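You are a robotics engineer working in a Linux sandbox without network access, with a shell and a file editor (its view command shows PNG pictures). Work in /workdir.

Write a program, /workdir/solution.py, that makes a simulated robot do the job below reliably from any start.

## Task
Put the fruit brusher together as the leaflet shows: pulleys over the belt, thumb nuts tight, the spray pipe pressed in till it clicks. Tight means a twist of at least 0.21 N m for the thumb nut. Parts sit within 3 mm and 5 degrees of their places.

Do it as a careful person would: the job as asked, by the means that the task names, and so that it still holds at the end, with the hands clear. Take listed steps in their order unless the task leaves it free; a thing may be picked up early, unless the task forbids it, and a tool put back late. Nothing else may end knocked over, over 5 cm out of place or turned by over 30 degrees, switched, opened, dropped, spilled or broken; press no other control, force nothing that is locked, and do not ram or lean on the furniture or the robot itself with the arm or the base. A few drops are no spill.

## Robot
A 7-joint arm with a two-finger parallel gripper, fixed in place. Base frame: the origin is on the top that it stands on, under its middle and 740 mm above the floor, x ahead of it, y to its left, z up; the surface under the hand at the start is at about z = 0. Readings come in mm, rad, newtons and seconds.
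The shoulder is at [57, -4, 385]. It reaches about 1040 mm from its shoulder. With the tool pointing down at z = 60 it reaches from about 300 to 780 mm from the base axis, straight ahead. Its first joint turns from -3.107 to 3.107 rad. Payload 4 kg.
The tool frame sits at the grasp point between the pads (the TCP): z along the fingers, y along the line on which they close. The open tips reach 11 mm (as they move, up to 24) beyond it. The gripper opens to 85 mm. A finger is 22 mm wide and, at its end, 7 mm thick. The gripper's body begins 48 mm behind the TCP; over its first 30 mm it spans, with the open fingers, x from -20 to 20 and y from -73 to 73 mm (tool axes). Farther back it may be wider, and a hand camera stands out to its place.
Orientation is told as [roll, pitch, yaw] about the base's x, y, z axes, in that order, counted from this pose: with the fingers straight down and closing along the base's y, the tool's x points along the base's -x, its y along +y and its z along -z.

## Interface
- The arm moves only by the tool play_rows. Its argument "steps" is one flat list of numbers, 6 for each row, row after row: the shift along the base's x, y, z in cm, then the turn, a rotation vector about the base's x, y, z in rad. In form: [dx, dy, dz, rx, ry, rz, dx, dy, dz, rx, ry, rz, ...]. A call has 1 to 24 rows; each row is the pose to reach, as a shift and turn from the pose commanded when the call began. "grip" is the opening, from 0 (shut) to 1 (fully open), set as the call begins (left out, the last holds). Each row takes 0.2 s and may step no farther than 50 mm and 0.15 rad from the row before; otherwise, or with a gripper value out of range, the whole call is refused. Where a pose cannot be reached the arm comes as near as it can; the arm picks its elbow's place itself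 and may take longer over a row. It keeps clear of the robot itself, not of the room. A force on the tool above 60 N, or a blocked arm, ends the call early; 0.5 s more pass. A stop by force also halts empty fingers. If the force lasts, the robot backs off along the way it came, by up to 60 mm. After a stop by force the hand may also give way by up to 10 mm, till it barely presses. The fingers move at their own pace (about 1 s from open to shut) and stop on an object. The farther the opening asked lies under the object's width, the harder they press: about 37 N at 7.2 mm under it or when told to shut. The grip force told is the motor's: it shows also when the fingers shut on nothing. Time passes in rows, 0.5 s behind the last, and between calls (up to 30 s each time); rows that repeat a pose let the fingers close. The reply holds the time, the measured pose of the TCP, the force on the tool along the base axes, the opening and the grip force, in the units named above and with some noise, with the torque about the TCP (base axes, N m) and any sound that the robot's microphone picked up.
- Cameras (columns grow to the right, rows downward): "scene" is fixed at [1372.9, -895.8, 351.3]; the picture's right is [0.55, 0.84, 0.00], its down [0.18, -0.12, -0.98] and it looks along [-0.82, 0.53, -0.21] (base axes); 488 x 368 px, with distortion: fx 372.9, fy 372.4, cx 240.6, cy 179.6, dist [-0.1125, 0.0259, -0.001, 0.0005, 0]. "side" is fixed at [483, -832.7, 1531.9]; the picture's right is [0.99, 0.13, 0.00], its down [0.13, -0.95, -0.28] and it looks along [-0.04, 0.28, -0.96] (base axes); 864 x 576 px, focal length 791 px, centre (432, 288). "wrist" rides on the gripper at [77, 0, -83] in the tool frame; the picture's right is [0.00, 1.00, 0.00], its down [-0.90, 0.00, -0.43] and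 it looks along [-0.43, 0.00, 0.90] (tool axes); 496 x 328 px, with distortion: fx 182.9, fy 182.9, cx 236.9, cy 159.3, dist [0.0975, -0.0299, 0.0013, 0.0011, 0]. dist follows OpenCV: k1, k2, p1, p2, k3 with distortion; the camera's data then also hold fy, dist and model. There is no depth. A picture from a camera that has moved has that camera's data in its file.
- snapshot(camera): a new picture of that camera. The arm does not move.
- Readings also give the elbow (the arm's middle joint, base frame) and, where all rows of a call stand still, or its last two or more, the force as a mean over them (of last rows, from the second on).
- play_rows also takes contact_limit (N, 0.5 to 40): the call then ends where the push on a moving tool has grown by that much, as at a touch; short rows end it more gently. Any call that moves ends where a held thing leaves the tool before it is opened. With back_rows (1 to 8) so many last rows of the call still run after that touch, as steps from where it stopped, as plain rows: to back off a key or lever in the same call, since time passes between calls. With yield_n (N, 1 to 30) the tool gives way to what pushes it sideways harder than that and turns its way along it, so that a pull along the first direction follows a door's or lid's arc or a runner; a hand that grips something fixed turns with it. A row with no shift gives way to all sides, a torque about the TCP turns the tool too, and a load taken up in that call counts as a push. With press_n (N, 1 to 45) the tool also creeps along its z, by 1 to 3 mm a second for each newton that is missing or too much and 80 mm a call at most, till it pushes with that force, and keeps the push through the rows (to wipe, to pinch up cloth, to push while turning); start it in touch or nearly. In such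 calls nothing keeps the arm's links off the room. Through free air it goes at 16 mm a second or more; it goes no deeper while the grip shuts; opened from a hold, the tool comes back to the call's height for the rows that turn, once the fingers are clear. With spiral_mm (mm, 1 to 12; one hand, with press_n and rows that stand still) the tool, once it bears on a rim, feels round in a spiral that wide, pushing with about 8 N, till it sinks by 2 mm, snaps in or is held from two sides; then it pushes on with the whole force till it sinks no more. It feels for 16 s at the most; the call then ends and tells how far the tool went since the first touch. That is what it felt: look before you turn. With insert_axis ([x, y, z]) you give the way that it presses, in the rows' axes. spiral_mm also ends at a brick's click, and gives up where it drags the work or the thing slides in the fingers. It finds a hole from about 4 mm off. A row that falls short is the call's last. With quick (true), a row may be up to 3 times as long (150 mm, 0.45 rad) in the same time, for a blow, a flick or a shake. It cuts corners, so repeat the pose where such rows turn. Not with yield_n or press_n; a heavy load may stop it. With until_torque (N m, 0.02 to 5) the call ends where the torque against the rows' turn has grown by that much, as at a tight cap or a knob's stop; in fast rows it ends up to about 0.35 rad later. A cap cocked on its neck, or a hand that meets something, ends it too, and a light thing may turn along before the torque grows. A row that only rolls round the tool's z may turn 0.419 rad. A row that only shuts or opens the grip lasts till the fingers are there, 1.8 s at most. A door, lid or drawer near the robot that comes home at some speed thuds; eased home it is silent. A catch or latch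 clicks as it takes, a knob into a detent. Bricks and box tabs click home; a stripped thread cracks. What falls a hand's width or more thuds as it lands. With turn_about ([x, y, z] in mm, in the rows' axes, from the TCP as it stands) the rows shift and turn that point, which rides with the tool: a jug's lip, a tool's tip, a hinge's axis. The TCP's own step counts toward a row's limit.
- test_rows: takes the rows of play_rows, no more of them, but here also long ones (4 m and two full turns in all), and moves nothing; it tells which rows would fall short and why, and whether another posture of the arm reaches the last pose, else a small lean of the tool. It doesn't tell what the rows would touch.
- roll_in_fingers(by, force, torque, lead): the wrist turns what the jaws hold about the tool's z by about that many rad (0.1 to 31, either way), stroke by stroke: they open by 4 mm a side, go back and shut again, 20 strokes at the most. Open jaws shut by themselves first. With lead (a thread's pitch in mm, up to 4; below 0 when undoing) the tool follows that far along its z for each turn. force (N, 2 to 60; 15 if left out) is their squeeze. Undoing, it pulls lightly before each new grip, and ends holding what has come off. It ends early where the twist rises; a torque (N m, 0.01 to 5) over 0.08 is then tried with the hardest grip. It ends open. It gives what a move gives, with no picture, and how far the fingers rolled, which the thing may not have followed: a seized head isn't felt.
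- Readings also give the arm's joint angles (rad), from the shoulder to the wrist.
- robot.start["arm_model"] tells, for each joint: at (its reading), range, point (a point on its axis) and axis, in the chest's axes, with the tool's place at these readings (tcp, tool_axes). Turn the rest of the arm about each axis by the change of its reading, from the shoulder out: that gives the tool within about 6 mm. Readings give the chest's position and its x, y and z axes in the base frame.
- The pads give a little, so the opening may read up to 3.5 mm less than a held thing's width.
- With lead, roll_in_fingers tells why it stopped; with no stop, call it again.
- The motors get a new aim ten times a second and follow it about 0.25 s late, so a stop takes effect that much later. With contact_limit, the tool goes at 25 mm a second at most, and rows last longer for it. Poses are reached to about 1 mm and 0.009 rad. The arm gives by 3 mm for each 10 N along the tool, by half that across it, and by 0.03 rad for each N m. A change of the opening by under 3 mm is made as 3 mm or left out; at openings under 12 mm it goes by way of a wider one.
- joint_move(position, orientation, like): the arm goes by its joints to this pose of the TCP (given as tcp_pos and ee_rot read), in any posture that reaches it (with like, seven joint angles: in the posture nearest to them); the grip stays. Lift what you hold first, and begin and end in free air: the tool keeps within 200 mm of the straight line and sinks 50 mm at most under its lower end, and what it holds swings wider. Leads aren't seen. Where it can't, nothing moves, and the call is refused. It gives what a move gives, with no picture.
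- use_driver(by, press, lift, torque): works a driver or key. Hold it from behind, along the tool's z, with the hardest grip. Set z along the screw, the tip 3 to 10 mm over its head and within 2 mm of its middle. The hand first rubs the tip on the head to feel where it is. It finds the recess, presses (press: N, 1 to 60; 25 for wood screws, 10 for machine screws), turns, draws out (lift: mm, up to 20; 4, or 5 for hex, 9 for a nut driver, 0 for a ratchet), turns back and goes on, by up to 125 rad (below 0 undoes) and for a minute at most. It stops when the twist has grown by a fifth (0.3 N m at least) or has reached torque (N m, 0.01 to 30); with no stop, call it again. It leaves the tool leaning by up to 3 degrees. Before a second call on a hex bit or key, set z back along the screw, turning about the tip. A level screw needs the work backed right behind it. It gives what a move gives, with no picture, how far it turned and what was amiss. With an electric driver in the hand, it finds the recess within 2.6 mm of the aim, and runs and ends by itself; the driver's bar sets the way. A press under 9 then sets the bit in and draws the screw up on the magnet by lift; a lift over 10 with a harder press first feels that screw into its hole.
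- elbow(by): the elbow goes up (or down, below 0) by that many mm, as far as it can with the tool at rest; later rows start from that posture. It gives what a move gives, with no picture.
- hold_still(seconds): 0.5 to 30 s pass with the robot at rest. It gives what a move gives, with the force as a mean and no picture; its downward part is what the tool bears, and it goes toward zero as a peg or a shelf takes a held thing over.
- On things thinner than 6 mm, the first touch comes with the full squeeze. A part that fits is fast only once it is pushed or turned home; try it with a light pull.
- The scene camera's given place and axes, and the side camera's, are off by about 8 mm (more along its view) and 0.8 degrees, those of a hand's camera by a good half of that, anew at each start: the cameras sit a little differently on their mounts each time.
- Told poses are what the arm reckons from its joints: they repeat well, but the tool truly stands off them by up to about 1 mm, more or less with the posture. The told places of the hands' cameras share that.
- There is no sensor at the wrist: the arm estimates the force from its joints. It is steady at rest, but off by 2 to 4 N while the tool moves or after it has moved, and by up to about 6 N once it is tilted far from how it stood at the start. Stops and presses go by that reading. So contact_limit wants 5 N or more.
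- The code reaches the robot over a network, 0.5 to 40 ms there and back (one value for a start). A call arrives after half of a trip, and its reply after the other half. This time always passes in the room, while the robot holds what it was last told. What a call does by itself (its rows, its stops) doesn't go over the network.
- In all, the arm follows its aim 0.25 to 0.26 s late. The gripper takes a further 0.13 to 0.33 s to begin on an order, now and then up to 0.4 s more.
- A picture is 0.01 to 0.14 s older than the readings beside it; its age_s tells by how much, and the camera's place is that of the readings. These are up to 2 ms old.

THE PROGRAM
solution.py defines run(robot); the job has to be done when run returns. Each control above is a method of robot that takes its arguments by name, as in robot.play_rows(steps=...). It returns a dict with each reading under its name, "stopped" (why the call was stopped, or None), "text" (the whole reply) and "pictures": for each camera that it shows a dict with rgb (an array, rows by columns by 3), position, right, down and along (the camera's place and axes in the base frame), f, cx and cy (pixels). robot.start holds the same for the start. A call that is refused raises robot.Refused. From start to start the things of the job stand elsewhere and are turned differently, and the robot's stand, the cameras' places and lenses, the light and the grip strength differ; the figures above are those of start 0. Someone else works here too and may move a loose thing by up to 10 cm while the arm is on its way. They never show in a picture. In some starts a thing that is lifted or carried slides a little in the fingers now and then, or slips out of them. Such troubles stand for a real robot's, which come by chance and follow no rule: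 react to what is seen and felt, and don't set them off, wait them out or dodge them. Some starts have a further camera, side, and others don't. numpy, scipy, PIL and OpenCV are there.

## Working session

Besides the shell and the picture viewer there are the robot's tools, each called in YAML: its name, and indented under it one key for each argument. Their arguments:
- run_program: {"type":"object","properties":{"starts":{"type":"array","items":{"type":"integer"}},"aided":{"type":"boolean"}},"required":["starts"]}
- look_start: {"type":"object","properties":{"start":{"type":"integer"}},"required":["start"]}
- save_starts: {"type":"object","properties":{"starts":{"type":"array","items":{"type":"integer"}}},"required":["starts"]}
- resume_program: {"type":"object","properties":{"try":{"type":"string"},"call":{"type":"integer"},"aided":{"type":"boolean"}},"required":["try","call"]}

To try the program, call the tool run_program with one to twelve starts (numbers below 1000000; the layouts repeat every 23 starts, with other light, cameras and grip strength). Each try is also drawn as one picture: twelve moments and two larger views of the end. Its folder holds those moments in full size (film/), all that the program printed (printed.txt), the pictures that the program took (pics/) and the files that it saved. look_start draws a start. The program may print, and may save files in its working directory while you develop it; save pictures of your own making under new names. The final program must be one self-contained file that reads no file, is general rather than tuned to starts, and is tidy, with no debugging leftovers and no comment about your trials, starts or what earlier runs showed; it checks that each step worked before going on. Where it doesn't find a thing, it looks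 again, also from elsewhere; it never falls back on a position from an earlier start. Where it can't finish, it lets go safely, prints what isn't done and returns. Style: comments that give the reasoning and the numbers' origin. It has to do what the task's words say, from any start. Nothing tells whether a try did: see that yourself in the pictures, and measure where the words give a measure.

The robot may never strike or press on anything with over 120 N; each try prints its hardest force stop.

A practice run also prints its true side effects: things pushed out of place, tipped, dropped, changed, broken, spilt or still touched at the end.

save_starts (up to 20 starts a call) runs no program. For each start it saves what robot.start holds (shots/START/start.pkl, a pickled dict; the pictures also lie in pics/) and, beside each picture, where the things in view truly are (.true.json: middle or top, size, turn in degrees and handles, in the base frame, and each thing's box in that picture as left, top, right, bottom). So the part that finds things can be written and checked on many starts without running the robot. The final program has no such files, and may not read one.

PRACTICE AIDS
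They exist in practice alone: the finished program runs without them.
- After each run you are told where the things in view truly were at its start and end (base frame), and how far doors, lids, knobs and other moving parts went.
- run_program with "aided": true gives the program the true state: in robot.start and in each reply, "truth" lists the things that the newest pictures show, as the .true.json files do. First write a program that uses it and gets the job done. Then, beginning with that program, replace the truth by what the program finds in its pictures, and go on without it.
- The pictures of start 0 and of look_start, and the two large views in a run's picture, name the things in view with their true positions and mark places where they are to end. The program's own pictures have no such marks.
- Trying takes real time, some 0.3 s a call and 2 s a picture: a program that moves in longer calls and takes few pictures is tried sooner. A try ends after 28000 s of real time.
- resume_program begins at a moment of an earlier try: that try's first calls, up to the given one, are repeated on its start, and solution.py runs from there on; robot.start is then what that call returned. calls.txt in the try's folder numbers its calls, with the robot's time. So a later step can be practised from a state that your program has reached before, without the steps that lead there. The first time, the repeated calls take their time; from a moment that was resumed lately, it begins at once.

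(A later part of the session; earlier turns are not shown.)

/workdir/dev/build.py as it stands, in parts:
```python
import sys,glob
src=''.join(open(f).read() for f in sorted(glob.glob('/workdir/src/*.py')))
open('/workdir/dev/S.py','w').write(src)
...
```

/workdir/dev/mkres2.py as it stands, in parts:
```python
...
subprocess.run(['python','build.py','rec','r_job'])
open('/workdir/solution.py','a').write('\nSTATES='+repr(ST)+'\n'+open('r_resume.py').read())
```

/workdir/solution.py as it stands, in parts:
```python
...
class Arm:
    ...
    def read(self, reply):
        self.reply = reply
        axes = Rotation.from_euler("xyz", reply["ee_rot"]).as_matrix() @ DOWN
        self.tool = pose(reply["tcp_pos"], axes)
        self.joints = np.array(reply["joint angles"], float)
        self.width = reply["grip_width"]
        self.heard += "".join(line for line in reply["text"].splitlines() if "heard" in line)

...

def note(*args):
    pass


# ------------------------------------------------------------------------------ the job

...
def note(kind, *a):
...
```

```bash
cd /workdir; cat src/f_planning.py; cat dev/rec.py | head -120; cat dev/r_job.py
```

```text
# ----------------------------------------------------------------------------- planning

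TABLE = [box((-1500, 1500), (-1500, 1500), (-50, 0))]
ROOM = 20.0  # clearance on the way between two places; the arm lags and cuts corners


class Load:
    """What sweeps through the room with the tool: the hand, and a part in it if there is one."""

    def __init__(self, opening, shape=None, grip=None):
        self.hand = hand_points(round(opening))
        self.all = self.hand
        if shape is not None:
            self.all = np.r_[self.hand, apply(inverse(grip), shape.points)]


def in_reach(tool):
    """The wrist must be within the arm's span, and not so near that the elbow is at its end."""
    return 275 < wrist_span(tool) < ARM_SPAN


def trace(kinematics, joints, path, obstacles):
    """The joints at the path's end, or None if the arm cannot follow it with its links clear."""
    for tool in path:
        joints = kinematics.solve(joints, tool)
        if joints is None:
            return None
        if obstacles.clearance(kinematics.link_points(joints), 60) < LINK_RADIUS + 5:
            return None
    return joints


def route(kinematics, start, joints, goal, load, obstacles, floor=30.0):
    """The lowest free path from start to goal and the joints at its end, or None.

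    It also keeps clear of the height `floor`, under which things may be that aren't known.
    """
    def gaps(tool):
        points = apply(tool, load.all)
        return np.array([obstacles.clearance(points, ROOM), points[:, 2].min() - floor])

    ends = [(tool, gaps(tool)) for tool in (start, goal)]

    def free(tool):
        # Near an end the path need not have more room than that end has.
        need = [np.minimum(gap - 0.5 + 0.2 * apart(tool, end)[0], ROOM) for end, gap in ends]
        return (gaps(tool) >= np.minimum(*need)).all()

    for rise, bulge in ((0, 0), (1, 0), (25, 0), (50, 0), (80, 0), (120, 0), (80, 50), (120, -50),
                        (170, 0), (150, 100), (230, 0), (300, 0)):
        path = swing(start, joints, goal, rise, bulge)
        if not all(map(in_reach, path[1:])):
            continue
        steps = (straight(a, b, 24, 0.08) for a, b in zip([start] + path, path))
        if all(map(free, itertools.chain.from_iterable(steps))):
            arrived = trace(kinematics, joints, path, obstacles)
            if arrived is not None:
                return path, arrived
    return None


def viewpoints(target, distance, twist=0.0, outward=12 * DEG, sideways=0.0):
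    """Tool poses that show the target from this distance, nearest to the wished-for first."""
    bearing = polar(pose(target, DOWN))[0]
    changes = itertools.product(range(-50, 51, 10), (0, -20, 20), (0, -50, 50))
    for lean, side, spin in sorted(changes, key=lambda c: abs(c[0]) + 1.2 * abs(c[1]) + abs(c[2])):
        tool = from_polar([bearing, 0, 0, wrap(twist + spin * DEG), sideways + side * DEG,
                           -outward - lean * DEG])
        tool[:3, 3] = target - tool[:3, :3] @ (CAMERA + distance * SIGHT)
        if in_reach(tool):
            yield tool


PEEK = 12.0    # a held part is measured this far above its first possible touch
RELEASE = 8.0  # the fingers open by this much to let go
RISE = 45.0    # a part is lifted by this much before it is carried off


def lean_of(tool):
    return math.acos(np.clip(-tool[2, 2], -1, 1))


def strain(tool):
    """How unhandy a pose is: leaning, wound up in the wrist, or at the end of the reach."""
    return ((lean_of(tool) / 0.5) ** 2 + (polar(tool)[3] / 2.6) ** 4
            + max(0, wrist_span(tool) - 690) / 25)


class Grasp:
    """A way to hold a part: `grip` is the tool's pose in the part's frame.

    Jaws that come askew first turn the part square to them, to the pose `squared`.
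    """

    def __init__(self, thing, tool, squared, width, cost, fitting):
        self.thing, self.width, self.cost = thing, width, cost
        self.grip, self.squaring = inverse(squared) @ tool, inverse(thing.place) @ squared
        self.askew = apart(squared, thing.place)[1] > 4 * DEG
        self.fitting = fitting and not self.askew  # whether the part can be put in with it
        self.slant = math.acos(np.clip(-self.grip[2, 2], -1, 1))
        self.opening, self.escape, self.deep = None, None, False  # the planner fills these in

    @property
    def tool(self):
        return self.thing.place @ self.squaring @ self.grip

    def close(self):
        self.thing.place, self.squaring = self.thing.place @ self.squaring, np.eye(4)
        self.thing.perched = False

    def resting(self, tip=0.0):
        """The part's axes if it is set down after about this turn round the jaws' axis."""
        lying = (self.thing.place @ self.squaring)[:3, :3]
        lying = self.thing.handling.levelled(rot(self.tool[:3, 1] * tip) @ lying)
        if self.thing.handling.ups:
            return lying
        # A roller may lie at any spin; with the jaws level both fingers clear the table.
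        jaws = lying @ self.grip[:3, 1]
        return arc(jaws, unit(jaws * [1, 1, 0])) @ lying

    def righted(self):
        """The same for a turn that rights a fallen part, if the hand then clears the table.

        Beside a small part it does up to a lean of 66 degrees.  The pipe is tall enough for the
        hand to lie on its side, so it can be turned about its crossbar.  A bar on its edge is let
        go at a tilt: past atan(16 / 20) = 39 degrees it falls onto its face by itself.
        """
        lying = self.resting()
        if self.thing.shape is PIPE:
            return arc(lying[:, 2], Z) @ lying
        if self.thing.shape is BAR:
            outward = np.cross(self.thing.middle, Z) @ lying[:, 0]
            tilt = rot(lying[:, 0] * math.copysign(50 * DEG, outward))
            return tilt @ lying if abs(lying[2, 2]) < 0.7 else None
        for axes in map(self.resting, (90 * DEG, -90 * DEG)):
            if axes[2, 2] > lying[2, 2] + 0.5 and (axes @ self.grip[:3, :3])[2, 2] < -0.4:
                return axes
        return None

    @property
    def lift(self):
        """Straight up out of the notches of a rack, then on with a step aside if need be.

        From deep between other things it goes twice as high, to have room to swing.
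        """
        corners = [(0, 15), (0.65, 16), (1, RISE)] + [(1, 2 * RISE)] * self.deep
        return [pose(share * self.escape) @ raised(self.tool, height) for share, height in corners]

    @property
    def load(self):
        return Load(self.width, self.thing.shape, self.grip)


def grasps(thing):
    """The grasps that are within reach, the handiest first."""
    handling, result = thing.handling, []
    points, length = apply(thing.place, thing.shape.points), thing.place[:3, :3] @ handling.length
    for (jaw, (axis, width)), offset in itertools.product(
            enumerate(handling.jaws + handling.other_jaws), handling.offsets):
        across = unit(np.cross(length, Z + 1e-6)) if axis is None else thing.place[:3, :3] @ axis
        if abs(across[2]) > 0.45:
            continue
        point = thing.middle + offset * length
        if axis is not None:
            point[2] = points[np.linalg.norm((points - point)[:, :2], axis=1) < 20, 2].max()
            point[2] -= handling.sink
        for skew, roll in itertools.product(handling.skews, handling.rolls):
            facing = rot(Z * (math.atan2(-across[0], across[1]) + skew)) @ rot(X * roll)
            closing = across if axis is None else facing[:, 1]
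            squared = pose(point, arc(across, closing)) @ pose(-point) @ thing.place
            # Squaring a part is less sure where it has to tilt than where it only has to swing.
            squaring = apart(squared, thing.place)[1] + 2 * abs(closing[2] - across[2])
            price = squaring / 0.1 + abs(offset) / 20 + width / 50
            fitting = jaw < len(handling.jaws) and abs(offset) <= 60
            for flip, pitch, (k, bite) in itertools.product(
                    (0, math.pi), handling.pitches, enumerate(handling.bites)):
                axes = facing @ rot(Z * flip) @ rot(Y * pitch) @ DOWN
                tool = pose(point + axes[:, 2] * (bite - finger_tip(width)), axes)
                if in_reach(tool):
                    eye = np.abs(apply(inverse(squared) @ tool, CAMERA)[:2])
                    blind = np.maximum(handling.eye - eye, 0).sum() / 8
                    cost = price + strain(tool) + 0.7 * k + blind
                    result.append(Grasp(thing, tool, squared, width, cost, fitting))
    return sorted(result, key=lambda grasp: grasp.cost)


class Planner:
    """Plans how one part gets from where it lies to one of several goals."""

    def __init__(self, kinematics, thing, scenery, holders):
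        self.kinematics, self.thing = kinematics, thing
        self.scenery = Solids(scenery)
        self.others = Solids(scenery + holders + TABLE)
        self.itself = Solids(moved(thing.place, thing.shape.room))
        self.all = Solids(scenery + holders + TABLE + moved(thing.place, thing.shape.room))

    def clear(self, tools, points, margin, solids=None):
        return all(in_reach(tool) and (solids or self.others).clearance(
            apply(tool, points), margin + 1) >= margin for tool in tools)

    def can_take(self, grasp):
        """Whether the hand gets to the part and away with it; settles the opening and escape."""
        way = [backed(grasp.tool, distance) for distance in np.linspace(0, BACK, 5)]
        if not self.clear(way[:1], hand_points(round(grasp.width)), 2):
            return False
        points = apply(inverse(grasp.tool) @ self.thing.place, self.thing.shape.points)
        width = 2 * np.abs(points[np.abs(points[:, 0]) < 15, 1]).max()
        for gap in (9, 6.5, 4):
            grasp.opening = round(min(width, grasp.width + 16) + 2 * gap)
            hand = hand_points(grasp.opening)
            if self.clear(way, hand, 2.5) and self.clear(way, hand, 2, self.itself):
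                break
        else:
            return False
        # A roller's end may lie under the robot's plate.  Just out of its notches it has 12 mm
        # of play along its axle, and more than that along the rack.
        load, across = grasp.load, unit(grasp.tool[:3, 1] * [1, 1, 0])
        escapes = [12 * np.cross(Z, across)] + [step * across for step in (12, 30, 55, 85)]
        room = min(2, self.scenery.clearance(apply(grasp.tool, load.all)) - 0.1)
        for grasp.escape in [0 * X] + [side * step for step in escapes for side in (1, -1)]:
            way = straight(*grasp.lift[1:3], 7)
            if self.clear(way, load.hand, 2) and self.clear(way, load.all, room, self.scenery):
                higher = straight(way[-1], raised(way[-1], RISE), 7)
                grasp.deep = (not self.clear(way[-1:], load.all, ROOM)
                              and self.clear(higher[-1:], load.all, ROOM)
                              and self.clear(higher, load.all, 2))
                return True
        return False

    def can_put(self, grasp, goal, margin=1.2):
        """Whether the hand gets down to the goal with the part, opens there and comes away."""
        tool = goal @ grasp.grip
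        down = [raised(tool, height) for height in (0, 15, 30, 50, 75)]
        away = [backed(tool, distance) for distance in np.linspace(0, BACK, 5)]
        return (self.clear(away, hand_points(round(grasp.width + RELEASE)), margin)
                and self.clear(down, hand_points(round(grasp.width)), margin))

    def carry(self, grasp, start, joints, goal, height):
        """The path that brings the held part to this height over the goal, or None."""
        tool = goal @ grasp.grip
        high = raised(tool, height + 25)
        way = route(self.kinematics, start, joints, high, grasp.load, self.others)
        if way and trace(self.kinematics, way[1], straight(high, tool) + [backed(tool, BACK)],
                         self.others) is not None:
            return way[0] + straight(high, raised(tool, height), 13)
        return None

    def best_goals(self, grasp, goals, count):
        """The handiest few of these (cost, goal) pairs that suit the grasp, at full cost."""
        ranked = [(cost + strain(goal @ grasp.grip), goal) for cost, goal in goals
                  if (goal @ grasp.grip)[2, 2] < 0.2 and in_reach(goal @ grasp.grip)]
        ranked.sort(key=lambda pair: pair[0])
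        return list(itertools.islice((p for p in ranked if self.can_put(grasp, p[1])), count))

    def plan(self, start, joints, candidates, goals_for, height):
        """A grasp, the path to where it is looked at, and a goal; or None."""
        takeable = filter(self.can_take, candidates)
        for _ in range(6 if self.thing.perched else 3):
            batch = [(grasp, self.best_goals(grasp, goals_for(grasp), 3))
                     for grasp in itertools.islice(takeable, 10)]
            batch = [(grasp, goals) for grasp, goals in batch if goals]
            for grasp, goals in sorted(batch, key=lambda pair: pair[0].cost + pair[1][0][0]):
                path, lifted = self.reach_for(grasp, start, joints)
                for _, goal in goals if path else []:
                    if self.carry(grasp, grasp.lift[-1], lifted, goal, height):
                        return grasp, path, goal
        return None

    def reach_for(self, grasp, start, joints):
        """The path to where the part is looked at, and the joints once it is lifted."""
        hover = backed(grasp.tool, BACK)
        way = route(self.kinematics, start, joints, hover, Load(grasp.opening), self.all)
        lifted = trace(self.kinematics, way[1], straight(hover, grasp.tool) + grasp.lift,
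                       self.others) if way else None
        return (None, None) if lifted is None else (way[0], lifted)

    def plan_slide(self, start, joints, goal):
        """A grasp with which to slide the part level to the goal, and the path to it; or None."""
        places = straight(self.thing.place, goal, 20)
        for grasp in itertools.islice(filter(self.can_take, grasps(self.thing)), 40):
            way = [place @ grasp.grip for place in places]
            if self.clear(way, hand_points(round(grasp.width)), 5) and self.can_put(grasp, goal):
                path, lifted = self.reach_for(grasp, start, joints)
                way = [grasp.tool] + way + [backed(way[-1], BACK)]
                if path and trace(self.kinematics, lifted, way, self.others) is not None:
                    return grasp, path
        return None


def stand_places(start, others, table):
    """Places to which the pipe's stand can slide without touching anything, the nearest first."""
    points = np.r_[PIPE.points[::3], skin(PIPE_STAND, 12)]
    corners = skin(PIPE_STAND, 300)
    room = min(others.clearance(apply(start, points)) - 0.5, 8)
    moves = itertools.product(range(-120, 121, 30), range(-210, 211, 30), range(-80, 81, 20))
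    for x, y, angle in sorted(moves, key=lambda m: math.hypot(m[0], m[1], 1.5 * m[2]))[1:]:
        goal = start @ upright(x, y, 0, angle * DEG)
        if inset(table, apply(goal, corners)) > 15 and all(
                others.clearance(apply(place, points), 9) >= room
                for place in straight(start, goal, 10, 0.1)):
            yield goal
# development recorder
import pickle, time
SHOTS, CALLS, NOTES, PERCH = [], [], [], []
LOG = open('log.txt', 'w')
np.set_printoptions(precision=1, suppress=True, linewidth=200)
def log(*a):
    print(f"{CALLS[-1]['t'] if CALLS else 0:.0f}s c{NCALL[0]} v{len(SHOTS)-1}", *a, file=LOG, flush=True)
NCALL = [0]
_init = View.__init__
def _view(self, picture, tool, opening, mount):
    _init(self, picture, tool, opening, mount); NCALL[0] += 1
    p = {k: v for k, v in picture.items() if k != 'rgb'}
    self.index = len(SHOTS); SHOTS.append((p, tool, opening, NCALL[0]))
View.__init__ = _view
_read = Arm.read
def _read2(self, reply):
    _read(self, reply)
    if hasattr(self, 'aim'): NCALL[0] += 1
    for l in reply['text'].splitlines():
        if 'heard' in l: log('   ', l)
Arm.read = _read2
_play = Arm.play
def _play2(self, path, **o):
    try: w = _play(self, path, **o)
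    except Dropped as e: log('   DROP', self.tool[:3, 3], self.width, o, str(e)[:150]); raise
    CALLS.append(dict(t=self.reply['time_s'], n=len(path), o=o, why=w, goal=path[-1], tool=self.tool, q=self.joints, w=self.width, f=self.reply['wrist_force'], cpu=time.process_time(), c=NCALL[0]))
    if w and 'as much as was asked' not in w: log('   STOP', w[:110], self.tool[:3,3], self.reply['wrist_force'])
    return w
Arm.play = _play2
def rel(a, b):
    d = inverse(a) @ b
    return np.r_[d[:3, 3], rotvec(d) / DEG]
def extra(reply):
    return [l[:160] for l in reply['text'].splitlines() if not l.startswith(('time_s','tcp_','ee_rot','ft_t','grasp_f','joint','elbow','chest'))]
def note(kind, *a):
    if kind == 'plan':
        g, goal, seat, arm = a
        log(f"PLAN {g.thing.shape.name} at {g.thing.middle} up {g.thing.place[2,2]:.0f} r{polar(g.tool)[1]:.0f} lean {lean_of(g.tool)/DEG:.0f}>{lean_of(goal@g.grip)/DEG:.0f} w{g.width}/{g.opening} {'skew' if g.askew else ''} to {seat[:3,3] if seat is not None else ('table', goal[:3,3])} q3 {arm.joints[2]:.1f}")
    elif kind == 'relocate':
        t, place, share, views = a
        p = min((place @ w for w in t.handling.twins), key=lambda w: apart(w, t.place)[1])
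        log(f"  reloc {t.shape.name} {share:.2f}", rel(t.place, p)); NOTES.append((kind, views[0].index, t.shape.name, place, share))
    elif kind == 'frame':
        place, share, view, others, old = a
        log(f"  frame {share:.2f}", rel(old, place)); NOTES.append((kind, view.index, 'frame', place, share))
    elif kind == 'held':
        g, exp, seen, share, slid, better, view, slipped, last = a
        if not last and g.thing.shape is not PIPE: return
        log(f"  held {share:.2f}", rel(exp, seen), f"slid {better:.2f}", rel(exp, slid), 'SLID' if slipped else ''); NOTES.append((kind, view.index, g.thing.shape.name, seen, share)); NOTES.append(('slid', view.index, g.thing.shape.name, slid, better))
    elif kind in ('insert', 'spiral'):
        log(' ', kind, a[1], a[2], a[3]['wrist_force'], [l for l in extra(a[3]) if 'went' in l] if kind == 'spiral' else '')
    elif kind == 'inspect':
        t, seat, place, share, view, others = a
        log(f"  inspect {share:.2f}", rel(seat, place)); NOTES.append((kind, view.index, t.shape.name, place, share))
    elif kind == 'screw':
        log('  screw', a[0][:3, 3], a[1]['stopped'], [l for l in extra(a[1]) if 'rolled' in l])
    elif kind == 'perched':
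        sh, place, share, views, near, job = a
        log('  perched', sh.name, round(share, 2), None if place is None else rel(job.frame, place)); NOTES.extend((kind, v.index, sh.name, place, share) for v in views)
        PERCH.append(dict(name=sh.name, views=[v.index for v in views], near=near, things=[(t.shape.name, t.place, t.fitted) for t in job.things], racked=job.racked, stand=job.stand))
    elif kind == 'slide':
        log('SLIDE', a[0][:3, 3], rel(a[0], a[1]))
    elif kind == 'twist':
        if 'TWIST' in globals():
            arm = a[0].arm; arm.grip(0); t0 = arm.tool; T = lambda: round(arm.reply['ft_torque'][2], 2); out = [T()]; base = arm.aim
            for k in range(1, 9):
                arm.play([base @ turn(Z, 0.015 * k)] * 3); out.append(T())
                if abs(out[-1] - out[0]) > 0.3: break
            log('  twist', out, rel(t0, arm.tool)); arm.play([base])
    elif kind == 'setback':
        log('SETBACK', a[0])
    else:
        log(kind, *a)
def dump(job, **more):
    pickle.dump(dict(perch=PERCH, shots=SHOTS, calls=CALLS, notes=NOTES, mount=job.mount, frame=job.frame, leaflet=job.leaflet, table=job.table, world=getattr(job, 'world', None), things=[(t.shape.name, t.place, t.fitted) for t in job.things], start={k: v for k, v in job.robot.start.items() if k != 'pictures'}, **more), open('rec.pkl', 'wb'))
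_survey = Workshop.survey
def _survey2(self):
    _survey(self); self.world = [(t.shape.name, t.place) for t in self.things]
    log('survey', self.frame[:3, 3], self.mount[:3, 3], cv2.minAreaRect(self.table)[1], [s.name[0] for s in self.order], len(self.things))
Workshop.survey = _survey2
_run, _jinit, JOBS = run, Job.__init__, []
def _j(self, robot): JOBS.append(self); _jinit(self, robot)
Job.__init__ = _j
def run(robot):
    try: _run(robot); log('END', JOBS[0].report())
    finally: dump(JOBS[0])
```

```bash
cd /workdir/dev; cat > final.py <<'EOF'
import glob, re, ast
src = ''.join(open(f).read() for f in sorted(glob.glob('/workdir/src/*.py')))
src = src.replace('\n\ndef note(*args):\n    pass\n', '')
src = ''.join(l for l in src.splitlines(True) if not re.match(r'\s*note\(', l))
assert 'note(' not in src
ast.parse(src)
open('/workdir/solution.py', 'w').write(src)
print(len(src.splitlines()), 'lines; longest', max(map(len, src.splitlines())))
# unused names
tree = ast.parse(src)
words = re.findall(r'[A-Za-z_][A-Za-z_0-9]*', re.sub(r'#.*', '', src))
from collections import Counter
c = Counter(words)
for node in ast.walk(tree):
    if isinstance(node, (ast.FunctionDef, ast.ClassDef)) and c[node.name] < 2: print('unused def', node.name)
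    if isinstance(node, ast.Name) and isinstance(node.ctx, ast.Store) and c[node.id] < 2: print('unused name', node.id, node.lineno)
    if isinstance(node, ast.Attribute) and isinstance(node.ctx, ast.Store) and c[node.attr] < 2: print('unused attr', node.attr, node.lineno)
for fn in [n for n in ast.walk(tree) if isinstance(n, ast.FunctionDef)]:
    loads = {n.id for n in ast.walk(fn) if isinstance(n, ast.Name) and isinstance(n.ctx, ast.Load)}
    stores = {n.id for n in ast.walk(fn) if isinstance(n, ast.Name) and isinstance(n.ctx, ast.Store)}
    args = {a.arg for a in fn.args.args}
    for n in (stores | args) - loads - {'_', 'self'}: print('unused local', fn.name, n)
for m in re.finditer(r'\n{4,}', src): print('blank run at', src[:m.start()].count('\n'))
EOF
python final.py; python -m pyflakes /workdir/solution.py 2>&1 | head; grep -n -i -E "trial|start [0-9]|debug|earlier run|TODO|open\(|pickle|print\(" /workdir/solution.py; grep -n -B3 -A3 "the job$" /workdir/solution.py | head -20
```

```text
2543 lines; longest 100
unused def run
python3.13: No module named pyflakes
1308:        trial = middles + random.normal(0, step / 2, middles.shape), spin @ axes
1309:        better = cover(*trial, 0.5 + step / 4) > cover(middles, axes, 0.5 + step / 4)
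1310:        middles[better], axes[better] = trial[0][better], trial[1][better]
2541:        print(f"Stopped: {trouble}")
2543:    print(job.report())
1919-        self.lost_at[thing.shape] = elsewhere + [thing.middle]
1920-
1921-
1922:# ------------------------------------------------------------------------------ the job
1923-
1924-PITCH = 1.25   # of the studs' M8 thread
1925-TIGHT = 0.4    # 0.21 is asked for; the wrist's estimate of a twist is only good to about 0.15
```

run_program:
  starts: [1392,1393,1394,1395,1396,1397,1398,1399,1400,1401,1402,1610]

```text
start 1392: the program ran to its end; ended at 1023 s after 400 calls; force stops 0; side effects: none; picture: runs/055_start1392/film.png
truly, at the start (base frame, mm): bearing block middle [199.0, 425.0, 15.0], turned -153.0 degrees; bearing block middle [248.0, 295.0, 15.0], turned -175.0 degrees; bearing block middle [127.0, 433.0, 15.0], turned 0.0 degrees; bearing block middle [201.0, 286.0, 15.0], turned 143.0 degrees; bearing block middle [-31.0, 425.0, 15.0], turned 164.0 degrees; bearing block middle [152.0, 119.0, 15.0], turned 150.0 degrees; bearing block middle [417.0, 477.0, 15.0], turned 86.0 degrees; bearing block middle [-30.0, 240.0, 15.0], turned 18.0 degrees; brush roller middle [727.0, 284.0, 33.0], turned 178.0 degrees; brush roller middle [883.0, 278.0, 33.0], turned 178.0 degrees; sponge roller middle [650.0, 287.0, 33.0], turned 178.0 degrees; sponge roller middle [805.0, 281.0, 33.0], turned 178.0 degrees; clamp bar middle [446.0, 545.0, 8.0], turned 165.0 degrees; clamp bar middle [206.0, 488.0, 8.0], turned -177.0 degrees; thumb nut middle [676.0, 472.0, 12.0], turned 124.0 degrees; thumb nut middle [592.0, 481.0, 12.0], turned -67.0 degrees
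truly, at the end (base frame, mm): bearing block middle [528.0, 420.0, 60.0], turned 180.0 degrees; bearing block middle [469.0, 250.0, 60.0], turned 180.0 degrees; bearing block middle [353.0, 250.0, 60.0], turned 0.0 degrees; bearing block middle [527.0, 250.0, 60.0], turned 0.0 degrees; bearing block middle [411.0, 250.0, 60.0], turned 0.0 degrees; bearing block middle [353.0, 420.0, 60.0], turned -180.0 degrees; bearing block middle [470.0, 420.0, 60.0], turned 0.0 degrees; bearing block middle [412.0, 420.0, 60.0], turned 180.0 degrees; brush roller middle [469.0, 327.0, 65.0], turned 180.0 degrees; brush roller middle [528.0, 325.0, 65.0], turned 180.0 degrees; sponge roller middle [412.0, 325.0, 65.0], turned 180.0 degrees; sponge roller middle [354.0, 325.0, 65.0], turned -180.0 degrees; clamp bar middle [439.0, 419.0, 83.0], turned -180.0 degrees; clamp bar middle [440.0, 250.0, 83.0], turned -180.0 degrees; thumb nut middle [440.0, 250.0, 102.0], turned 84.0 degrees; thumb nut middle [440.0, 420.0, 102.0], turned -98.0 degrees
The fruit brusher is put together.

start 1393: the program ran to its end; ended at 909 s after 316 calls; force stops 0; side effects: none; picture: runs/055_start1393/film.png
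truly, at the start (base frame, mm): bearing block middle [602.0, -158.0, 15.0], turned -7.0 degrees; bearing block middle [540.0, -520.0, 15.0], turned -47.0 degrees; bearing block middle [640.0, -258.0, 15.0], turned 13.0 degrees; bearing block middle [639.0, -424.0, 15.0], turned -91.0 degrees; bearing block middle [486.0, -152.0, 15.0], turned 161.0 degrees; bearing block middle [704.0, -383.0, 15.0], turned 98.0 degrees; bearing block middle [715.0, -274.0, 15.0], turned 85.0 degrees; bearing block middle [725.0, -538.0, 15.0], turned -136.0 degrees; brush roller middle [148.0, -317.0, 33.0], turned -19.0 degrees; brush roller middle [1.0, -267.0, 33.0], turned -19.0 degrees; sponge roller middle [222.0, -342.0, 33.0], turned -19.0 degrees; sponge roller middle [75.0, -292.0, 33.0], turned -19.0 degrees; clamp bar middle [348.0, -524.0, 8.0], turned 2.0 degrees; clamp bar middle [690.0, -490.0, 8.0], turned -1.0 degrees; thumb nut middle [70.0, -485.0, 12.0], turned -71.0 degrees; thumb nut middle [180.0, -524.0, 12.0], turned -174.0 degrees
truly, at the end (base frame, mm): bearing block middle [489.0, -250.0, 60.0], turned 0.0 degrees; bearing block middle [373.0, -250.0, 60.0], turned 0.0 degrees; bearing block middle [431.0, -250.0, 60.0], turned 0.0 degrees; bearing block middle [489.0, -420.0, 60.0], turned 0.0 degrees; bearing block middle [547.0, -250.0, 60.0], turned -180.0 degrees; bearing block middle [431.0, -421.0, 60.0], turned 180.0 degrees; bearing block middle [547.0, -420.0, 60.0], turned -180.0 degrees; bearing block middle [373.0, -420.0, 60.0], turned 0.0 degrees; brush roller middle [373.0, -325.0, 65.0], turned 0.0 degrees; brush roller middle [430.0, -327.0, 65.0], turned 0.0 degrees; sponge roller middle [489.0, -326.0, 65.0], turned 0.0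 degrees; sponge roller middle [547.0, -325.0, 65.0], turned 0.0 degrees; clamp bar middle [460.0, -249.0, 83.0], turned 0.0 degrees; clamp bar middle [459.0, -421.0, 83.0], turned 0.0 degrees; thumb nut middle [460.0, -420.0, 102.0], turned -59.0 degrees; thumb nut middle [460.0, -250.0, 102.0], turned 168.0 degrees
The fruit brusher is put together.

start 1394: the program ran to its end; ended at 1037 s after 357 calls; force stops 0; side effects: none; picture: runs/055_start1394/film.png
truly, at the start (base frame, mm): bearing block middle [601.0, 269.0, 15.0], turned -36.0 degrees; bearing block middle [637.0, -52.0, 15.0], turned -129.0 degrees; bearing block middle [759.0, 224.0, 15.0], turned -131.0 degrees; bearing block middle [702.0, 28.0, 15.0], turned -137.0 degrees; bearing block middle [940.0, 367.0, 15.0], turned -150.0 degrees; bearing block middle [655.0, 240.0, 15.0], turned 80.0 degrees; bearing block middle [781.0, 161.0, 15.0], turned -171.0 degrees; bearing block middle [623.0, 316.0, 15.0], turned 124.0 degrees; brush roller middle [333.0, -122.0, 33.0], turned 36.0 degrees; brush roller middle [206.0, -214.0, 33.0], turned 36.0 degrees; sponge roller middle [396.0, -77.0, 33.0], turned 36.0 degrees; sponge roller middle [270.0, -168.0, 33.0], turned 36.0 degrees; clamp bar middle [727.0, -39.0, 8.0], turned -144.0 degrees; clamp bar middle [913.0, 208.0, 8.0], turned -141.0 degrees; thumb nut middle [561.0, -118.0, 12.0], turned 142.0 degrees; thumb nut middle [473.0, -268.0, 12.0], turned -155.0 degrees
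truly, at the end (base frame, mm): bearing block middle [523.0, 169.0, 60.0], turned 45.0 degrees; bearing block middle [564.0, 210.0, 60.0], turned -135.0 degrees; bearing block middle [684.0, 89.0, 60.0], turned -135.0 degrees; bearing block middle [601.0, 8.0, 60.0], turned 45.0 degrees; bearing block middle [561.0, -34.0, 60.0], turned -135.0 degrees; bearing block middle [482.0, 128.0, 60.0], turned 45.0 degrees; bearing block middle [643.0, 49.0, 60.0], turned -135.0 degrees; bearing block middle [440.0, 87.0, 60.0], turned -135.0 degrees; brush roller middle [534.0, 75.0, 65.0], turned 45.0 degrees; brush roller middle [494.0, 34.0, 65.0], turned 45.0 degrees; sponge roller middle [576.0, 116.0, 65.0], turned 45.0 degrees; sponge roller middle [617.0, 157.0, 65.0], turned 45.0 degrees; clamp bar middle [502.0, 148.0, 83.0], turned -135.0 degrees; clamp bar middle [622.0, 27.0, 83.0], turned -135.0 degrees; thumb nut middle [502.0, 148.0, 102.0], turned 172.0 degrees; thumb nut middle [622.0, 28.0, 102.0], turned -143.0 degrees
The fruit brusher is put together.

start 1395: the program ran to its end; ended at 993 s after 373 calls; force stops 0; side effects: none; picture: runs/055_start1395/film.png
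truly, at the start (base frame, mm): bearing block middle [638.0, 450.0, 15.0], turned -173.0 degrees; bearing block middle [913.0, 469.0, 15.0], turned -59.0 degrees; bearing block middle [594.0, 364.0, 15.0], turned 21.0 degrees; bearing block middle [751.0, 191.0, 15.0], turned 11.0 degrees; bearing block middle [840.0, 96.0, 15.0], turned 115.0 degrees; bearing block middle [734.0, 278.0, 15.0], turned -2.0 degrees; bearing block middle [675.0, 287.0, 15.0], turned -162.0 degrees; bearing block middle [938.0, 377.0, 15.0], turned -127.0 degrees; brush roller middle [340.0, -85.0, 33.0], turned 61.0 degrees; brush roller middle [263.0, -221.0, 33.0], turned 61.0 degrees; sponge roller middle [378.0, -17.0, 33.0], turned 61.0 degrees; sponge roller middle [301.0, -153.0, 33.0], turned 61.0 degrees; clamp bar middle [663.0, 13.0, 8.0], turned 60.0 degrees; clamp bar middle [845.0, 185.0, 8.0], turned 52.0 degrees; thumb nut middle [568.0, -148.0, 12.0], turned -32.0 degrees; thumb nut middle [534.0, -207.0, 12.0], turned 103.0 degrees
truly, at the end (base frame, mm): bearing block middle [684.0, 160.0, 60.0], turned -135.0 degrees; bearing block middle [560.0, 37.0, 60.0], turned 45.0 degrees; bearing block middle [564.0, 281.0, 60.0], turned 45.0 degrees; bearing block middle [482.0, 199.0, 60.0], turned 45.0 degrees; bearing block middle [643.0, 119.0, 60.0], turned -135.0 degrees; bearing block middle [441.0, 158.0, 60.0], turned 45.0 degrees; bearing block middle [522.0, 240.0, 60.0], turned -135.0 degrees; bearing block middle [602.0, 78.0, 60.0], turned -135.0 degrees; brush roller middle [535.0, 144.0, 65.0], turned 45.0 degrees; brush roller middle [493.0, 105.0, 65.0], turned 45.0 degrees; sponge roller middle [576.0, 186.0, 65.0], turned 45.0 degrees; sponge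 roller middle [616.0, 228.0, 65.0], turned 45.0 degrees; clamp bar middle [502.0, 219.0, 83.0], turned 45.0 degrees; clamp bar middle [621.0, 99.0, 83.0], turned 45.0 degrees; thumb nut middle [502.0, 219.0, 102.0], turned -5.0 degrees; thumb nut middle [622.0, 99.0, 102.0], turned 85.0 degrees
The fruit brusher is put together.

start 1396: the program ran to its end; ended at 964 s after 342 calls; force stops 0; side effects: none; picture: runs/055_start1396/film.png
truly, at the start (base frame, mm): bearing block middle [649.0, 271.0, 15.0], turned -2.0 degrees; bearing block middle [567.0, 210.0, 15.0], turned 54.0 degrees; bearing block middle [401.0, 298.0, 15.0], turned -80.0 degrees; bearing block middle [583.0, 359.0, 15.0], turned 108.0 degrees; bearing block middle [555.0, 270.0, 15.0], turned -14.0 degrees; bearing block middle [661.0, 218.0, 15.0], turned 37.0 degrees; bearing block middle [819.0, 240.0, 15.0], turned 137.0 degrees; bearing block middle [617.0, 14.0, 15.0], turned -17.0 degrees; brush roller middle [225.0, -113.0, 33.0], turned 43.0 degrees; brush roller middle [111.0, -220.0, 33.0], turned 43.0 degrees; sponge roller middle [282.0, -60.0, 33.0], turned 43.0 degrees; sponge roller middle [168.0, -167.0, 33.0], turned 43.0 degrees; clamp bar middle [482.0, -99.0, 8.0], turned 38.0 degrees; clamp bar middle [706.0, 146.0, 8.0], turned 45.0 degrees; thumb nut middle [361.0, -211.0, 12.0], turned -110.0 degrees; thumb nut middle [364.0, -294.0, 12.0], turned -178.0 degrees
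truly, at the end (base frame, mm): bearing block middle [461.0, 8.0, 60.0], turned 45.0 degrees; bearing block middle [381.0, 169.0, 60.0], turned 45.0 degrees; bearing block middle [423.0, 210.0, 60.0], turned -135.0 degrees; bearing block middle [543.0, 90.0, 60.0], turned 45.0 degrees; bearing block middle [340.0, 128.0, 60.0], turned 45.0 degrees; bearing block middle [502.0, 49.0, 60.0], turned 45.0 degrees; bearing block middle [300.0, 87.0, 60.0], turned -135.0 degrees; bearing block middle [419.0, -33.0, 60.0], turned 45.0 degrees; brush roller middle [394.0, 75.0, 65.0], turned 45.0 degrees; brush roller middle [352.0, 35.0, 65.0], turned 45.0 degrees; sponge roller middle [476.0, 158.0, 65.0], turned 45.0 degrees; sponge roller middle [435.0, 115.0, 65.0], turned 45.0 degrees; clamp bar middle [360.0, 149.0, 83.0], turned 45.0 degrees; clamp bar middle [481.0, 28.0, 83.0], turned 45.0 degrees; thumb nut middle [481.0, 28.0, 102.0], turned -97.0 degrees; thumb nut middle [361.0, 148.0, 102.0], turned -95.0 degrees
The fruit brusher is put together.

start 1397: the program ran to its end; ended at 916 s after 329 calls; force stops 0; side effects: none; picture: runs/055_start1397/film.png
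truly, at the start (base frame, mm): bearing block middle [672.0, 409.0, 15.0], turned 132.0 degrees; bearing block middle [638.0, 182.0, 15.0], turned -143.0 degrees; bearing block middle [689.0, 208.0, 15.0], turned 150.0 degrees; bearing block middle [594.0, 223.0, 15.0], turned -126.0 degrees; bearing block middle [555.0, 168.0, 15.0], turned -176.0 degrees; bearing block middle [396.0, 127.0, 15.0], turned 53.0 degrees; bearing block middle [703.0, 23.0, 15.0], turned 2.0 degrees; bearing block middle [595.0, 353.0, 15.0], turned -80.0 degrees; brush roller middle [208.0, -158.0, 33.0], turned 44.0 degrees; brush roller middle [96.0, -268.0, 33.0], turned 44.0 degrees; sponge roller middle [263.0, -104.0, 33.0], turned 44.0 degrees; sponge roller middle [152.0, -213.0, 33.0], turned 44.0 degrees; clamp bar middle [635.0, -116.0, 8.0], turned -142.0 degrees; clamp bar middle [836.0, 79.0, 8.0], turned -132.0 degrees; thumb nut middle [414.0, -205.0, 12.0], turned 85.0 degrees; thumb nut middle [633.0, -27.0, 12.0], turned 37.0 degrees
truly, at the end (base frame, mm): bearing block middle [490.0, -104.0, 60.0], turned -135.0 degrees; bearing block middle [411.0, 57.0, 60.0], turned -135.0 degrees; bearing block middle [572.0, -22.0, 60.0], turned -135.0 degrees; bearing block middle [452.0, 98.0, 60.0], turned -135.0 degrees; bearing block middle [492.0, 139.0, 60.0], turned -135.0 degrees; bearing block middle [531.0, -63.0, 60.0], turned -135.0 degrees; bearing block middle [613.0, 19.0, 60.0], turned 45.0 degrees; bearing block middle [370.0, 16.0, 60.0], turned -135.0 degrees; brush roller middle [423.0, -37.0, 65.0], turned 45.0 degrees; brush roller middle [464.0, 4.0, 65.0], turned 45.0 degrees; sponge roller middle [505.0, 46.0, 65.0], turned 45.0 degrees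; sponge roller middle [545.0, 86.0, 65.0], turned 45.0 degrees; clamp bar middle [431.0, 77.0, 83.0], turned -135.0 degrees; clamp bar middle [551.0, -42.0, 83.0], turned -135.0 degrees; thumb nut middle [552.0, -43.0, 102.0], turned 85.0 degrees; thumb nut middle [431.0, 78.0, 102.0], turned 41.0 degrees
The fruit brusher is put together.

start 1398: the program ran to its end; ended at 894 s after 310 calls; force stops 0; side effects: none; picture: runs/055_start1398/film.png
truly, at the start (base frame, mm): bearing block middle [756.0, -280.0, 15.0], turned 142.0 degrees; bearing block middle [936.0, -399.0, 15.0], turned -11.0 degrees; bearing block middle [613.0, -73.0, 15.0], turned 156.0 degrees; bearing block middle [563.0, -68.0, 15.0], turned 38.0 degrees; bearing block middle [664.0, -146.0, 15.0], turned 3.0 degrees; bearing block middle [756.0, -330.0, 15.0], turned -57.0 degrees; bearing block middle [742.0, -222.0, 15.0], turned -41.0 degrees; bearing block middle [459.0, -79.0, 15.0], turned 91.0 degrees; brush roller middle [154.0, -253.0, 33.0], turned 4.0 degrees; brush roller middle [-2.0, -263.0, 33.0], turned 4.0 degrees; sponge roller middle [232.0, -248.0, 33.0], turned 4.0 degrees; sponge roller middle [76.0, -258.0, 33.0], turned 4.0 degrees; clamp bar middle [406.0, -453.0, 8.0], turned 4.0 degrees; clamp bar middle [633.0, -358.0, 8.0], turned 71.0 degrees; thumb nut middle [492.0, -395.0, 12.0], turned 140.0 degrees; thumb nut middle [135.0, -453.0, 12.0], turned 68.0 degrees
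truly, at the end (base frame, mm): bearing block middle [489.0, -320.0, 60.0], turned -180.0 degrees; bearing block middle [373.0, -320.0, 60.0], turned 0.0 degrees; bearing block middle [431.0, -150.0, 60.0], turned 180.0 degrees; bearing block middle [489.0, -150.0, 60.0], turned 0.0 degrees; bearing block middle [373.0, -151.0, 60.0], turned 0.0 degrees; bearing block middle [431.0, -320.0, 60.0], turned 0.0 degrees; bearing block middle [547.0, -320.0, 60.0], turned 0.0 degrees; bearing block middle [547.0, -149.0, 60.0], turned -180.0 degrees; brush roller middle [374.0, -225.0, 65.0], turned 0.0 degrees; brush roller middle [431.0, -226.0, 65.0], turned 0.0 degrees; sponge roller middle [547.0, -225.0, 65.0], turned 0.0 degrees; sponge roller middle [489.0, -225.0, 65.0], turned 0.0 degrees; clamp bar middle [460.0, -151.0, 83.0], turned 0.0 degrees; clamp bar middle [460.0, -319.0, 83.0], turned 180.0 degrees; thumb nut middle [460.0, -150.0, 102.0], turned 176.0 degrees; thumb nut middle [460.0, -320.0, 102.0], turned 84.0 degrees
The fruit brusher is put together.

start 1399: the program ran to its end; ended at 880 s after 303 calls; force stops 0; side effects: none; picture: runs/055_start1399/film.png
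truly, at the start (base frame, mm): bearing block middle [694.0, 141.0, 15.0], turned -52.0 degrees; bearing block middle [693.0, 265.0, 15.0], turned -34.0 degrees; bearing block middle [891.0, 101.0, 15.0], turned 144.0 degrees; bearing block middle [757.0, 171.0, 15.0], turned 117.0 degrees; bearing block middle [761.0, -24.0, 15.0], turned -25.0 degrees; bearing block middle [614.0, 262.0, 15.0], turned -178.0 degrees; bearing block middle [697.0, 199.0, 15.0], turned -113.0 degrees; bearing block middle [509.0, 240.0, 15.0], turned 87.0 degrees; brush roller middle [235.0, -146.0, 33.0], turned 36.0 degrees; brush roller middle [108.0, -237.0, 33.0], turned 36.0 degrees; sponge roller middle [298.0, -100.0, 33.0], turned 36.0 degrees; sponge roller middle [171.0, -191.0, 33.0], turned 36.0 degrees; clamp bar middle [563.0, -140.0, 8.0], turned -155.0 degrees; clamp bar middle [751.0, 79.0, 8.0], turned 53.0 degrees; thumb nut middle [275.0, -321.0, 12.0], turned -68.0 degrees; thumb nut middle [490.0, -274.0, 12.0], turned -139.0 degrees
truly, at the end (base frame, mm): bearing block middle [411.0, 57.0, 60.0], turned 45.0 degrees; bearing block middle [614.0, 19.0, 60.0], turned 45.0 degrees; bearing block middle [490.0, -104.0, 60.0], turned -135.0 degrees; bearing block middle [531.0, -63.0, 60.0], turned -135.0 degrees; bearing block middle [572.0, -22.0, 60.0], turned 45.0 degrees; bearing block middle [452.0, 98.0, 60.0], turned -135.0 degrees; bearing block middle [370.0, 16.0, 60.0], turned -135.0 degrees; bearing block middle [493.0, 139.0, 60.0], turned 45.0 degrees; brush roller middle [464.0, 4.0, 65.0], turned 45.0 degrees; brush roller middle [423.0, -37.0, 65.0], turned 45.0 degrees; sponge roller middle [505.0, 45.0, 65.0], turned 45.0 degrees;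 sponge roller middle [546.0, 87.0, 65.0], turned 45.0 degrees; clamp bar middle [432.0, 78.0, 83.0], turned -135.0 degrees; clamp bar middle [551.0, -43.0, 83.0], turned 45.0 degrees; thumb nut middle [552.0, -43.0, 102.0], turned -51.0 degrees; thumb nut middle [431.0, 78.0, 102.0], turned -139.0 degrees
The fruit brusher is put together.

start 1400: the program ran to its end; ended at 932 s after 331 calls; force stops 0; side effects: none; picture: runs/055_start1400/film.png
truly, at the start (base frame, mm): bearing block middle [637.0, -68.0, 15.0], turned 37.0 degrees; bearing block middle [602.0, 245.0, 15.0], turned -125.0 degrees; bearing block middle [719.0, 287.0, 15.0], turned 49.0 degrees; bearing block middle [559.0, 400.0, 15.0], turned -4.0 degrees; bearing block middle [839.0, 441.0, 15.0], turned 17.0 degrees; bearing block middle [710.0, 222.0, 15.0], turned 141.0 degrees; bearing block middle [650.0, 233.0, 15.0], turned 67.0 degrees; bearing block middle [610.0, 305.0, 15.0], turned -30.0 degrees; brush roller middle [220.0, -122.0, 33.0], turned 67.0 degrees; brush roller middle [159.0, -266.0, 33.0], turned 67.0 degrees; sponge roller middle [251.0, -51.0, 33.0], turned 67.0 degrees; sponge roller middle [190.0, -194.0, 33.0], turned 67.0 degrees; clamp bar middle [621.0, -16.0, 8.0], turned 47.0 degrees; clamp bar middle [822.0, 136.0, 8.0], turned 25.0 degrees; thumb nut middle [479.0, -209.0, 12.0], turned 93.0 degrees; thumb nut middle [374.0, -253.0, 12.0], turned -173.0 degrees
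truly, at the end (base frame, mm): bearing block middle [613.0, 90.0, 60.0], turned 45.0 degrees; bearing block middle [493.0, 210.0, 60.0], turned -135.0 degrees; bearing block middle [531.0, 7.0, 60.0], turned 45.0 degrees; bearing block middle [370.0, 87.0, 60.0], turned 45.0 degrees; bearing block middle [490.0, -34.0, 60.0], turned 45.0 degrees; bearing block middle [572.0, 49.0, 60.0], turned -135.0 degrees; bearing block middle [411.0, 128.0, 60.0], turned 45.0 degrees; bearing block middle [451.0, 169.0, 60.0], turned 45.0 degrees; brush roller middle [423.0, 34.0, 65.0], turned 45.0 degrees; brush roller middle [464.0, 74.0, 65.0], turned 45.0 degrees; sponge roller middle [506.0, 115.0, 65.0], turned 45.0 degrees; sponge roller middle [546.0, 157.0, 65.0], turned 45.0 degrees; clamp bar middle [432.0, 148.0, 83.0], turned 45.0 degrees; clamp bar middle [552.0, 28.0, 83.0], turned 45.0 degrees; thumb nut middle [431.0, 148.0, 102.0], turned 78.0 degrees; thumb nut middle [552.0, 28.0, 102.0], turned -141.0 degrees
The fruit brusher is put together.

start 1401: the program ran to its end; ended at 1038 s after 368 calls; force stops 0; side effects: none; picture: runs/055_start1401/film.png
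truly, at the start (base frame, mm): bearing block middle [521.0, 283.0, 15.0], turned 22.0 degrees; bearing block middle [784.0, 410.0, 15.0], turned -112.0 degrees; bearing block middle [902.0, 328.0, 15.0], turned -35.0 degrees; bearing block middle [717.0, 44.0, 15.0], turned 89.0 degrees; bearing block middle [700.0, 197.0, 15.0], turned -80.0 degrees; bearing block middle [816.0, 485.0, 15.0], turned 4.0 degrees; bearing block middle [668.0, 250.0, 15.0], turned 144.0 degrees; bearing block middle [559.0, 314.0, 15.0], turned 45.0 degrees; brush roller middle [305.0, -112.0, 33.0], turned 47.0 degrees; brush roller middle [199.0, -226.0, 33.0], turned 47.0 degrees; sponge roller middle [358.0, -55.0, 33.0], turned 47.0 degrees; sponge roller middle [252.0, -169.0, 33.0], turned 47.0 degrees; clamp bar middle [681.0, -56.0, 8.0], turned 47.0 degrees; clamp bar middle [876.0, 104.0, 8.0], turned -144.0 degrees; thumb nut middle [675.0, -144.0, 12.0], turned -21.0 degrees; thumb nut middle [601.0, -190.0, 12.0], turned -125.0 degrees
truly, at the end (base frame, mm): bearing block middle [564.0, 210.0, 60.0], turned 45.0 degrees; bearing block middle [643.0, 48.0, 60.0], turned 45.0 degrees; bearing block middle [560.0, -34.0, 60.0], turned -135.0 degrees; bearing block middle [440.0, 87.0, 60.0], turned 45.0 degrees; bearing block middle [684.0, 90.0, 60.0], turned -135.0 degrees; bearing block middle [601.0, 8.0, 60.0], turned 45.0 degrees; bearing block middle [482.0, 128.0, 60.0], turned -135.0 degrees; bearing block middle [522.0, 169.0, 60.0], turned 45.0 degrees; brush roller middle [535.0, 74.0, 65.0], turned 45.0 degrees; brush roller middle [494.0, 33.0, 65.0], turned 45.0 degrees; sponge roller middle [575.0, 116.0, 65.0], turned 45.0 degrees; sponge roller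 middle [617.0, 157.0, 65.0], turned 45.0 degrees; clamp bar middle [502.0, 148.0, 83.0], turned 45.0 degrees; clamp bar middle [622.0, 28.0, 83.0], turned -135.0 degrees; thumb nut middle [502.0, 148.0, 102.0], turned -53.0 degrees; thumb nut middle [622.0, 28.0, 102.0], turned -137.0 degrees
The fruit brusher is put together.

start 1402: the program ran to its end; ended at 874 s after 303 calls; force stops 0; side effects: none; picture: runs/055_start1402/film.png
truly, at the start (base frame, mm): bearing block middle [440.0, 241.0, 15.0], turned -178.0 degrees; bearing block middle [642.0, 142.0, 15.0], turned 16.0 degrees; bearing block middle [581.0, 110.0, 15.0], turned -171.0 degrees; bearing block middle [556.0, 320.0, 15.0], turned -25.0 degrees; bearing block middle [490.0, 261.0, 15.0], turned -155.0 degrees; bearing block middle [672.0, 107.0, 15.0], turned -122.0 degrees; bearing block middle [399.0, 211.0, 15.0], turned -108.0 degrees; bearing block middle [331.0, 157.0, 15.0], turned -23.0 degrees; brush roller middle [178.0, -180.0, 33.0], turned 40.0 degrees; brush roller middle [59.0, -281.0, 33.0], turned 40.0 degrees; sponge roller middle [238.0, -130.0, 33.0], turned 40.0 degrees; sponge roller middle [118.0, -231.0, 33.0], turned 40.0 degrees; clamp bar middle [555.0, -84.0, 8.0], turned 62.0 degrees; clamp bar middle [821.0, 332.0, 8.0], turned 160.0 degrees; thumb nut middle [629.0, -121.0, 12.0], turned -74.0 degrees; thumb nut middle [325.0, -375.0, 12.0], turned -89.0 degrees
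truly, at the end (base frame, mm): bearing block middle [341.0, 57.0, 60.0], turned -135.0 degrees; bearing block middle [419.0, -104.0, 60.0], turned 45.0 degrees; bearing block middle [502.0, -22.0, 60.0], turned -135.0 degrees; bearing block middle [461.0, -63.0, 60.0], turned 45.0 degrees; bearing block middle [542.0, 19.0, 60.0], turned -135.0 degrees; bearing block middle [299.0, 16.0, 60.0], turned -135.0 degrees; bearing block middle [382.0, 98.0, 60.0], turned -135.0 degrees; bearing block middle [422.0, 139.0, 60.0], turned 45.0 degrees; brush roller middle [353.0, -37.0, 65.0], turned 45.0 degrees; brush roller middle [393.0, 4.0, 65.0], turned 45.0 degrees; sponge roller middle [434.0, 46.0, 65.0], turned 45.0 degrees; sponge roller middle [475.0, 87.0, 65.0], turned 45.0 degrees; clamp bar middle [360.0, 77.0, 83.0], turned 45.0 degrees; clamp bar middle [480.0, -43.0, 83.0], turned -135.0 degrees; thumb nut middle [361.0, 78.0, 102.0], turned -95.0 degrees; thumb nut middle [481.0, -43.0, 102.0], turned -52.0 degrees
The fruit brusher is put together.

start 1610: the program ran to its end; ended at 985 s after 359 calls; force stops 0; side effects: none; picture: runs/055_start1610/film.png
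truly, at the start (base frame, mm): bearing block middle [647.0, -196.0, 15.0], turned 0.0 degrees; bearing block middle [663.0, -290.0, 15.0], turned 92.0 degrees; bearing block middle [943.0, -180.0, 15.0], turned 85.0 degrees; bearing block middle [539.0, -172.0, 15.0], turned 97.0 degrees; bearing block middle [685.0, -474.0, 15.0], turned -48.0 degrees; bearing block middle [810.0, -343.0, 15.0], turned 80.0 degrees; bearing block middle [617.0, -149.0, 15.0], turned -167.0 degrees; bearing block middle [622.0, -443.0, 15.0], turned -168.0 degrees; brush roller middle [163.0, -314.0, 33.0], turned -12.0 degrees; brush roller middle [11.0, -282.0, 33.0], turned -12.0 degrees; sponge roller middle [240.0, -330.0, 33.0], turned -12.0 degrees; sponge roller middle [87.0, -298.0, 33.0], turned -12.0 degrees; clamp bar middle [460.0, -524.0, 8.0], turned -175.0 degrees; clamp bar middle [741.0, -528.0, 8.0], turned 177.0 degrees; thumb nut middle [33.0, -490.0, 12.0], turned -55.0 degrees; thumb nut middle [251.0, -564.0, 12.0], turned -53.0 degrees
truly, at the end (base frame, mm): bearing block middle [431.0, -250.0, 60.0], turned 0.0 degrees; bearing block middle [373.0, -250.0, 60.0], turned 180.0 degrees; bearing block middle [373.0, -420.0, 60.0], turned 180.0 degrees; bearing block middle [547.0, -250.0, 60.0], turned -180.0 degrees; bearing block middle [489.0, -421.0, 60.0], turned 0.0 degrees; bearing block middle [431.0, -421.0, 60.0], turned 0.0 degrees; bearing block middle [489.0, -250.0, 60.0], turned 180.0 degrees; bearing block middle [547.0, -420.0, 60.0], turned 180.0 degrees; brush roller middle [373.0, -325.0, 65.0], turned 0.0 degrees; brush roller middle [431.0, -325.0, 65.0], turned 0.0 degrees; sponge roller middle [489.0, -327.0, 65.0], turned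 0.0 degrees; sponge roller middle [547.0, -325.0, 65.0], turned 0.0 degrees; clamp bar middle [461.0, -249.0, 83.0], turned -180.0 degrees; clamp bar middle [460.0, -420.0, 83.0], turned 180.0 degrees; thumb nut middle [460.0, -420.0, 102.0], turned -50.0 degrees; thumb nut middle [460.0, -250.0, 102.0], turned -48.0 degrees
The fruit brusher is put together.
```

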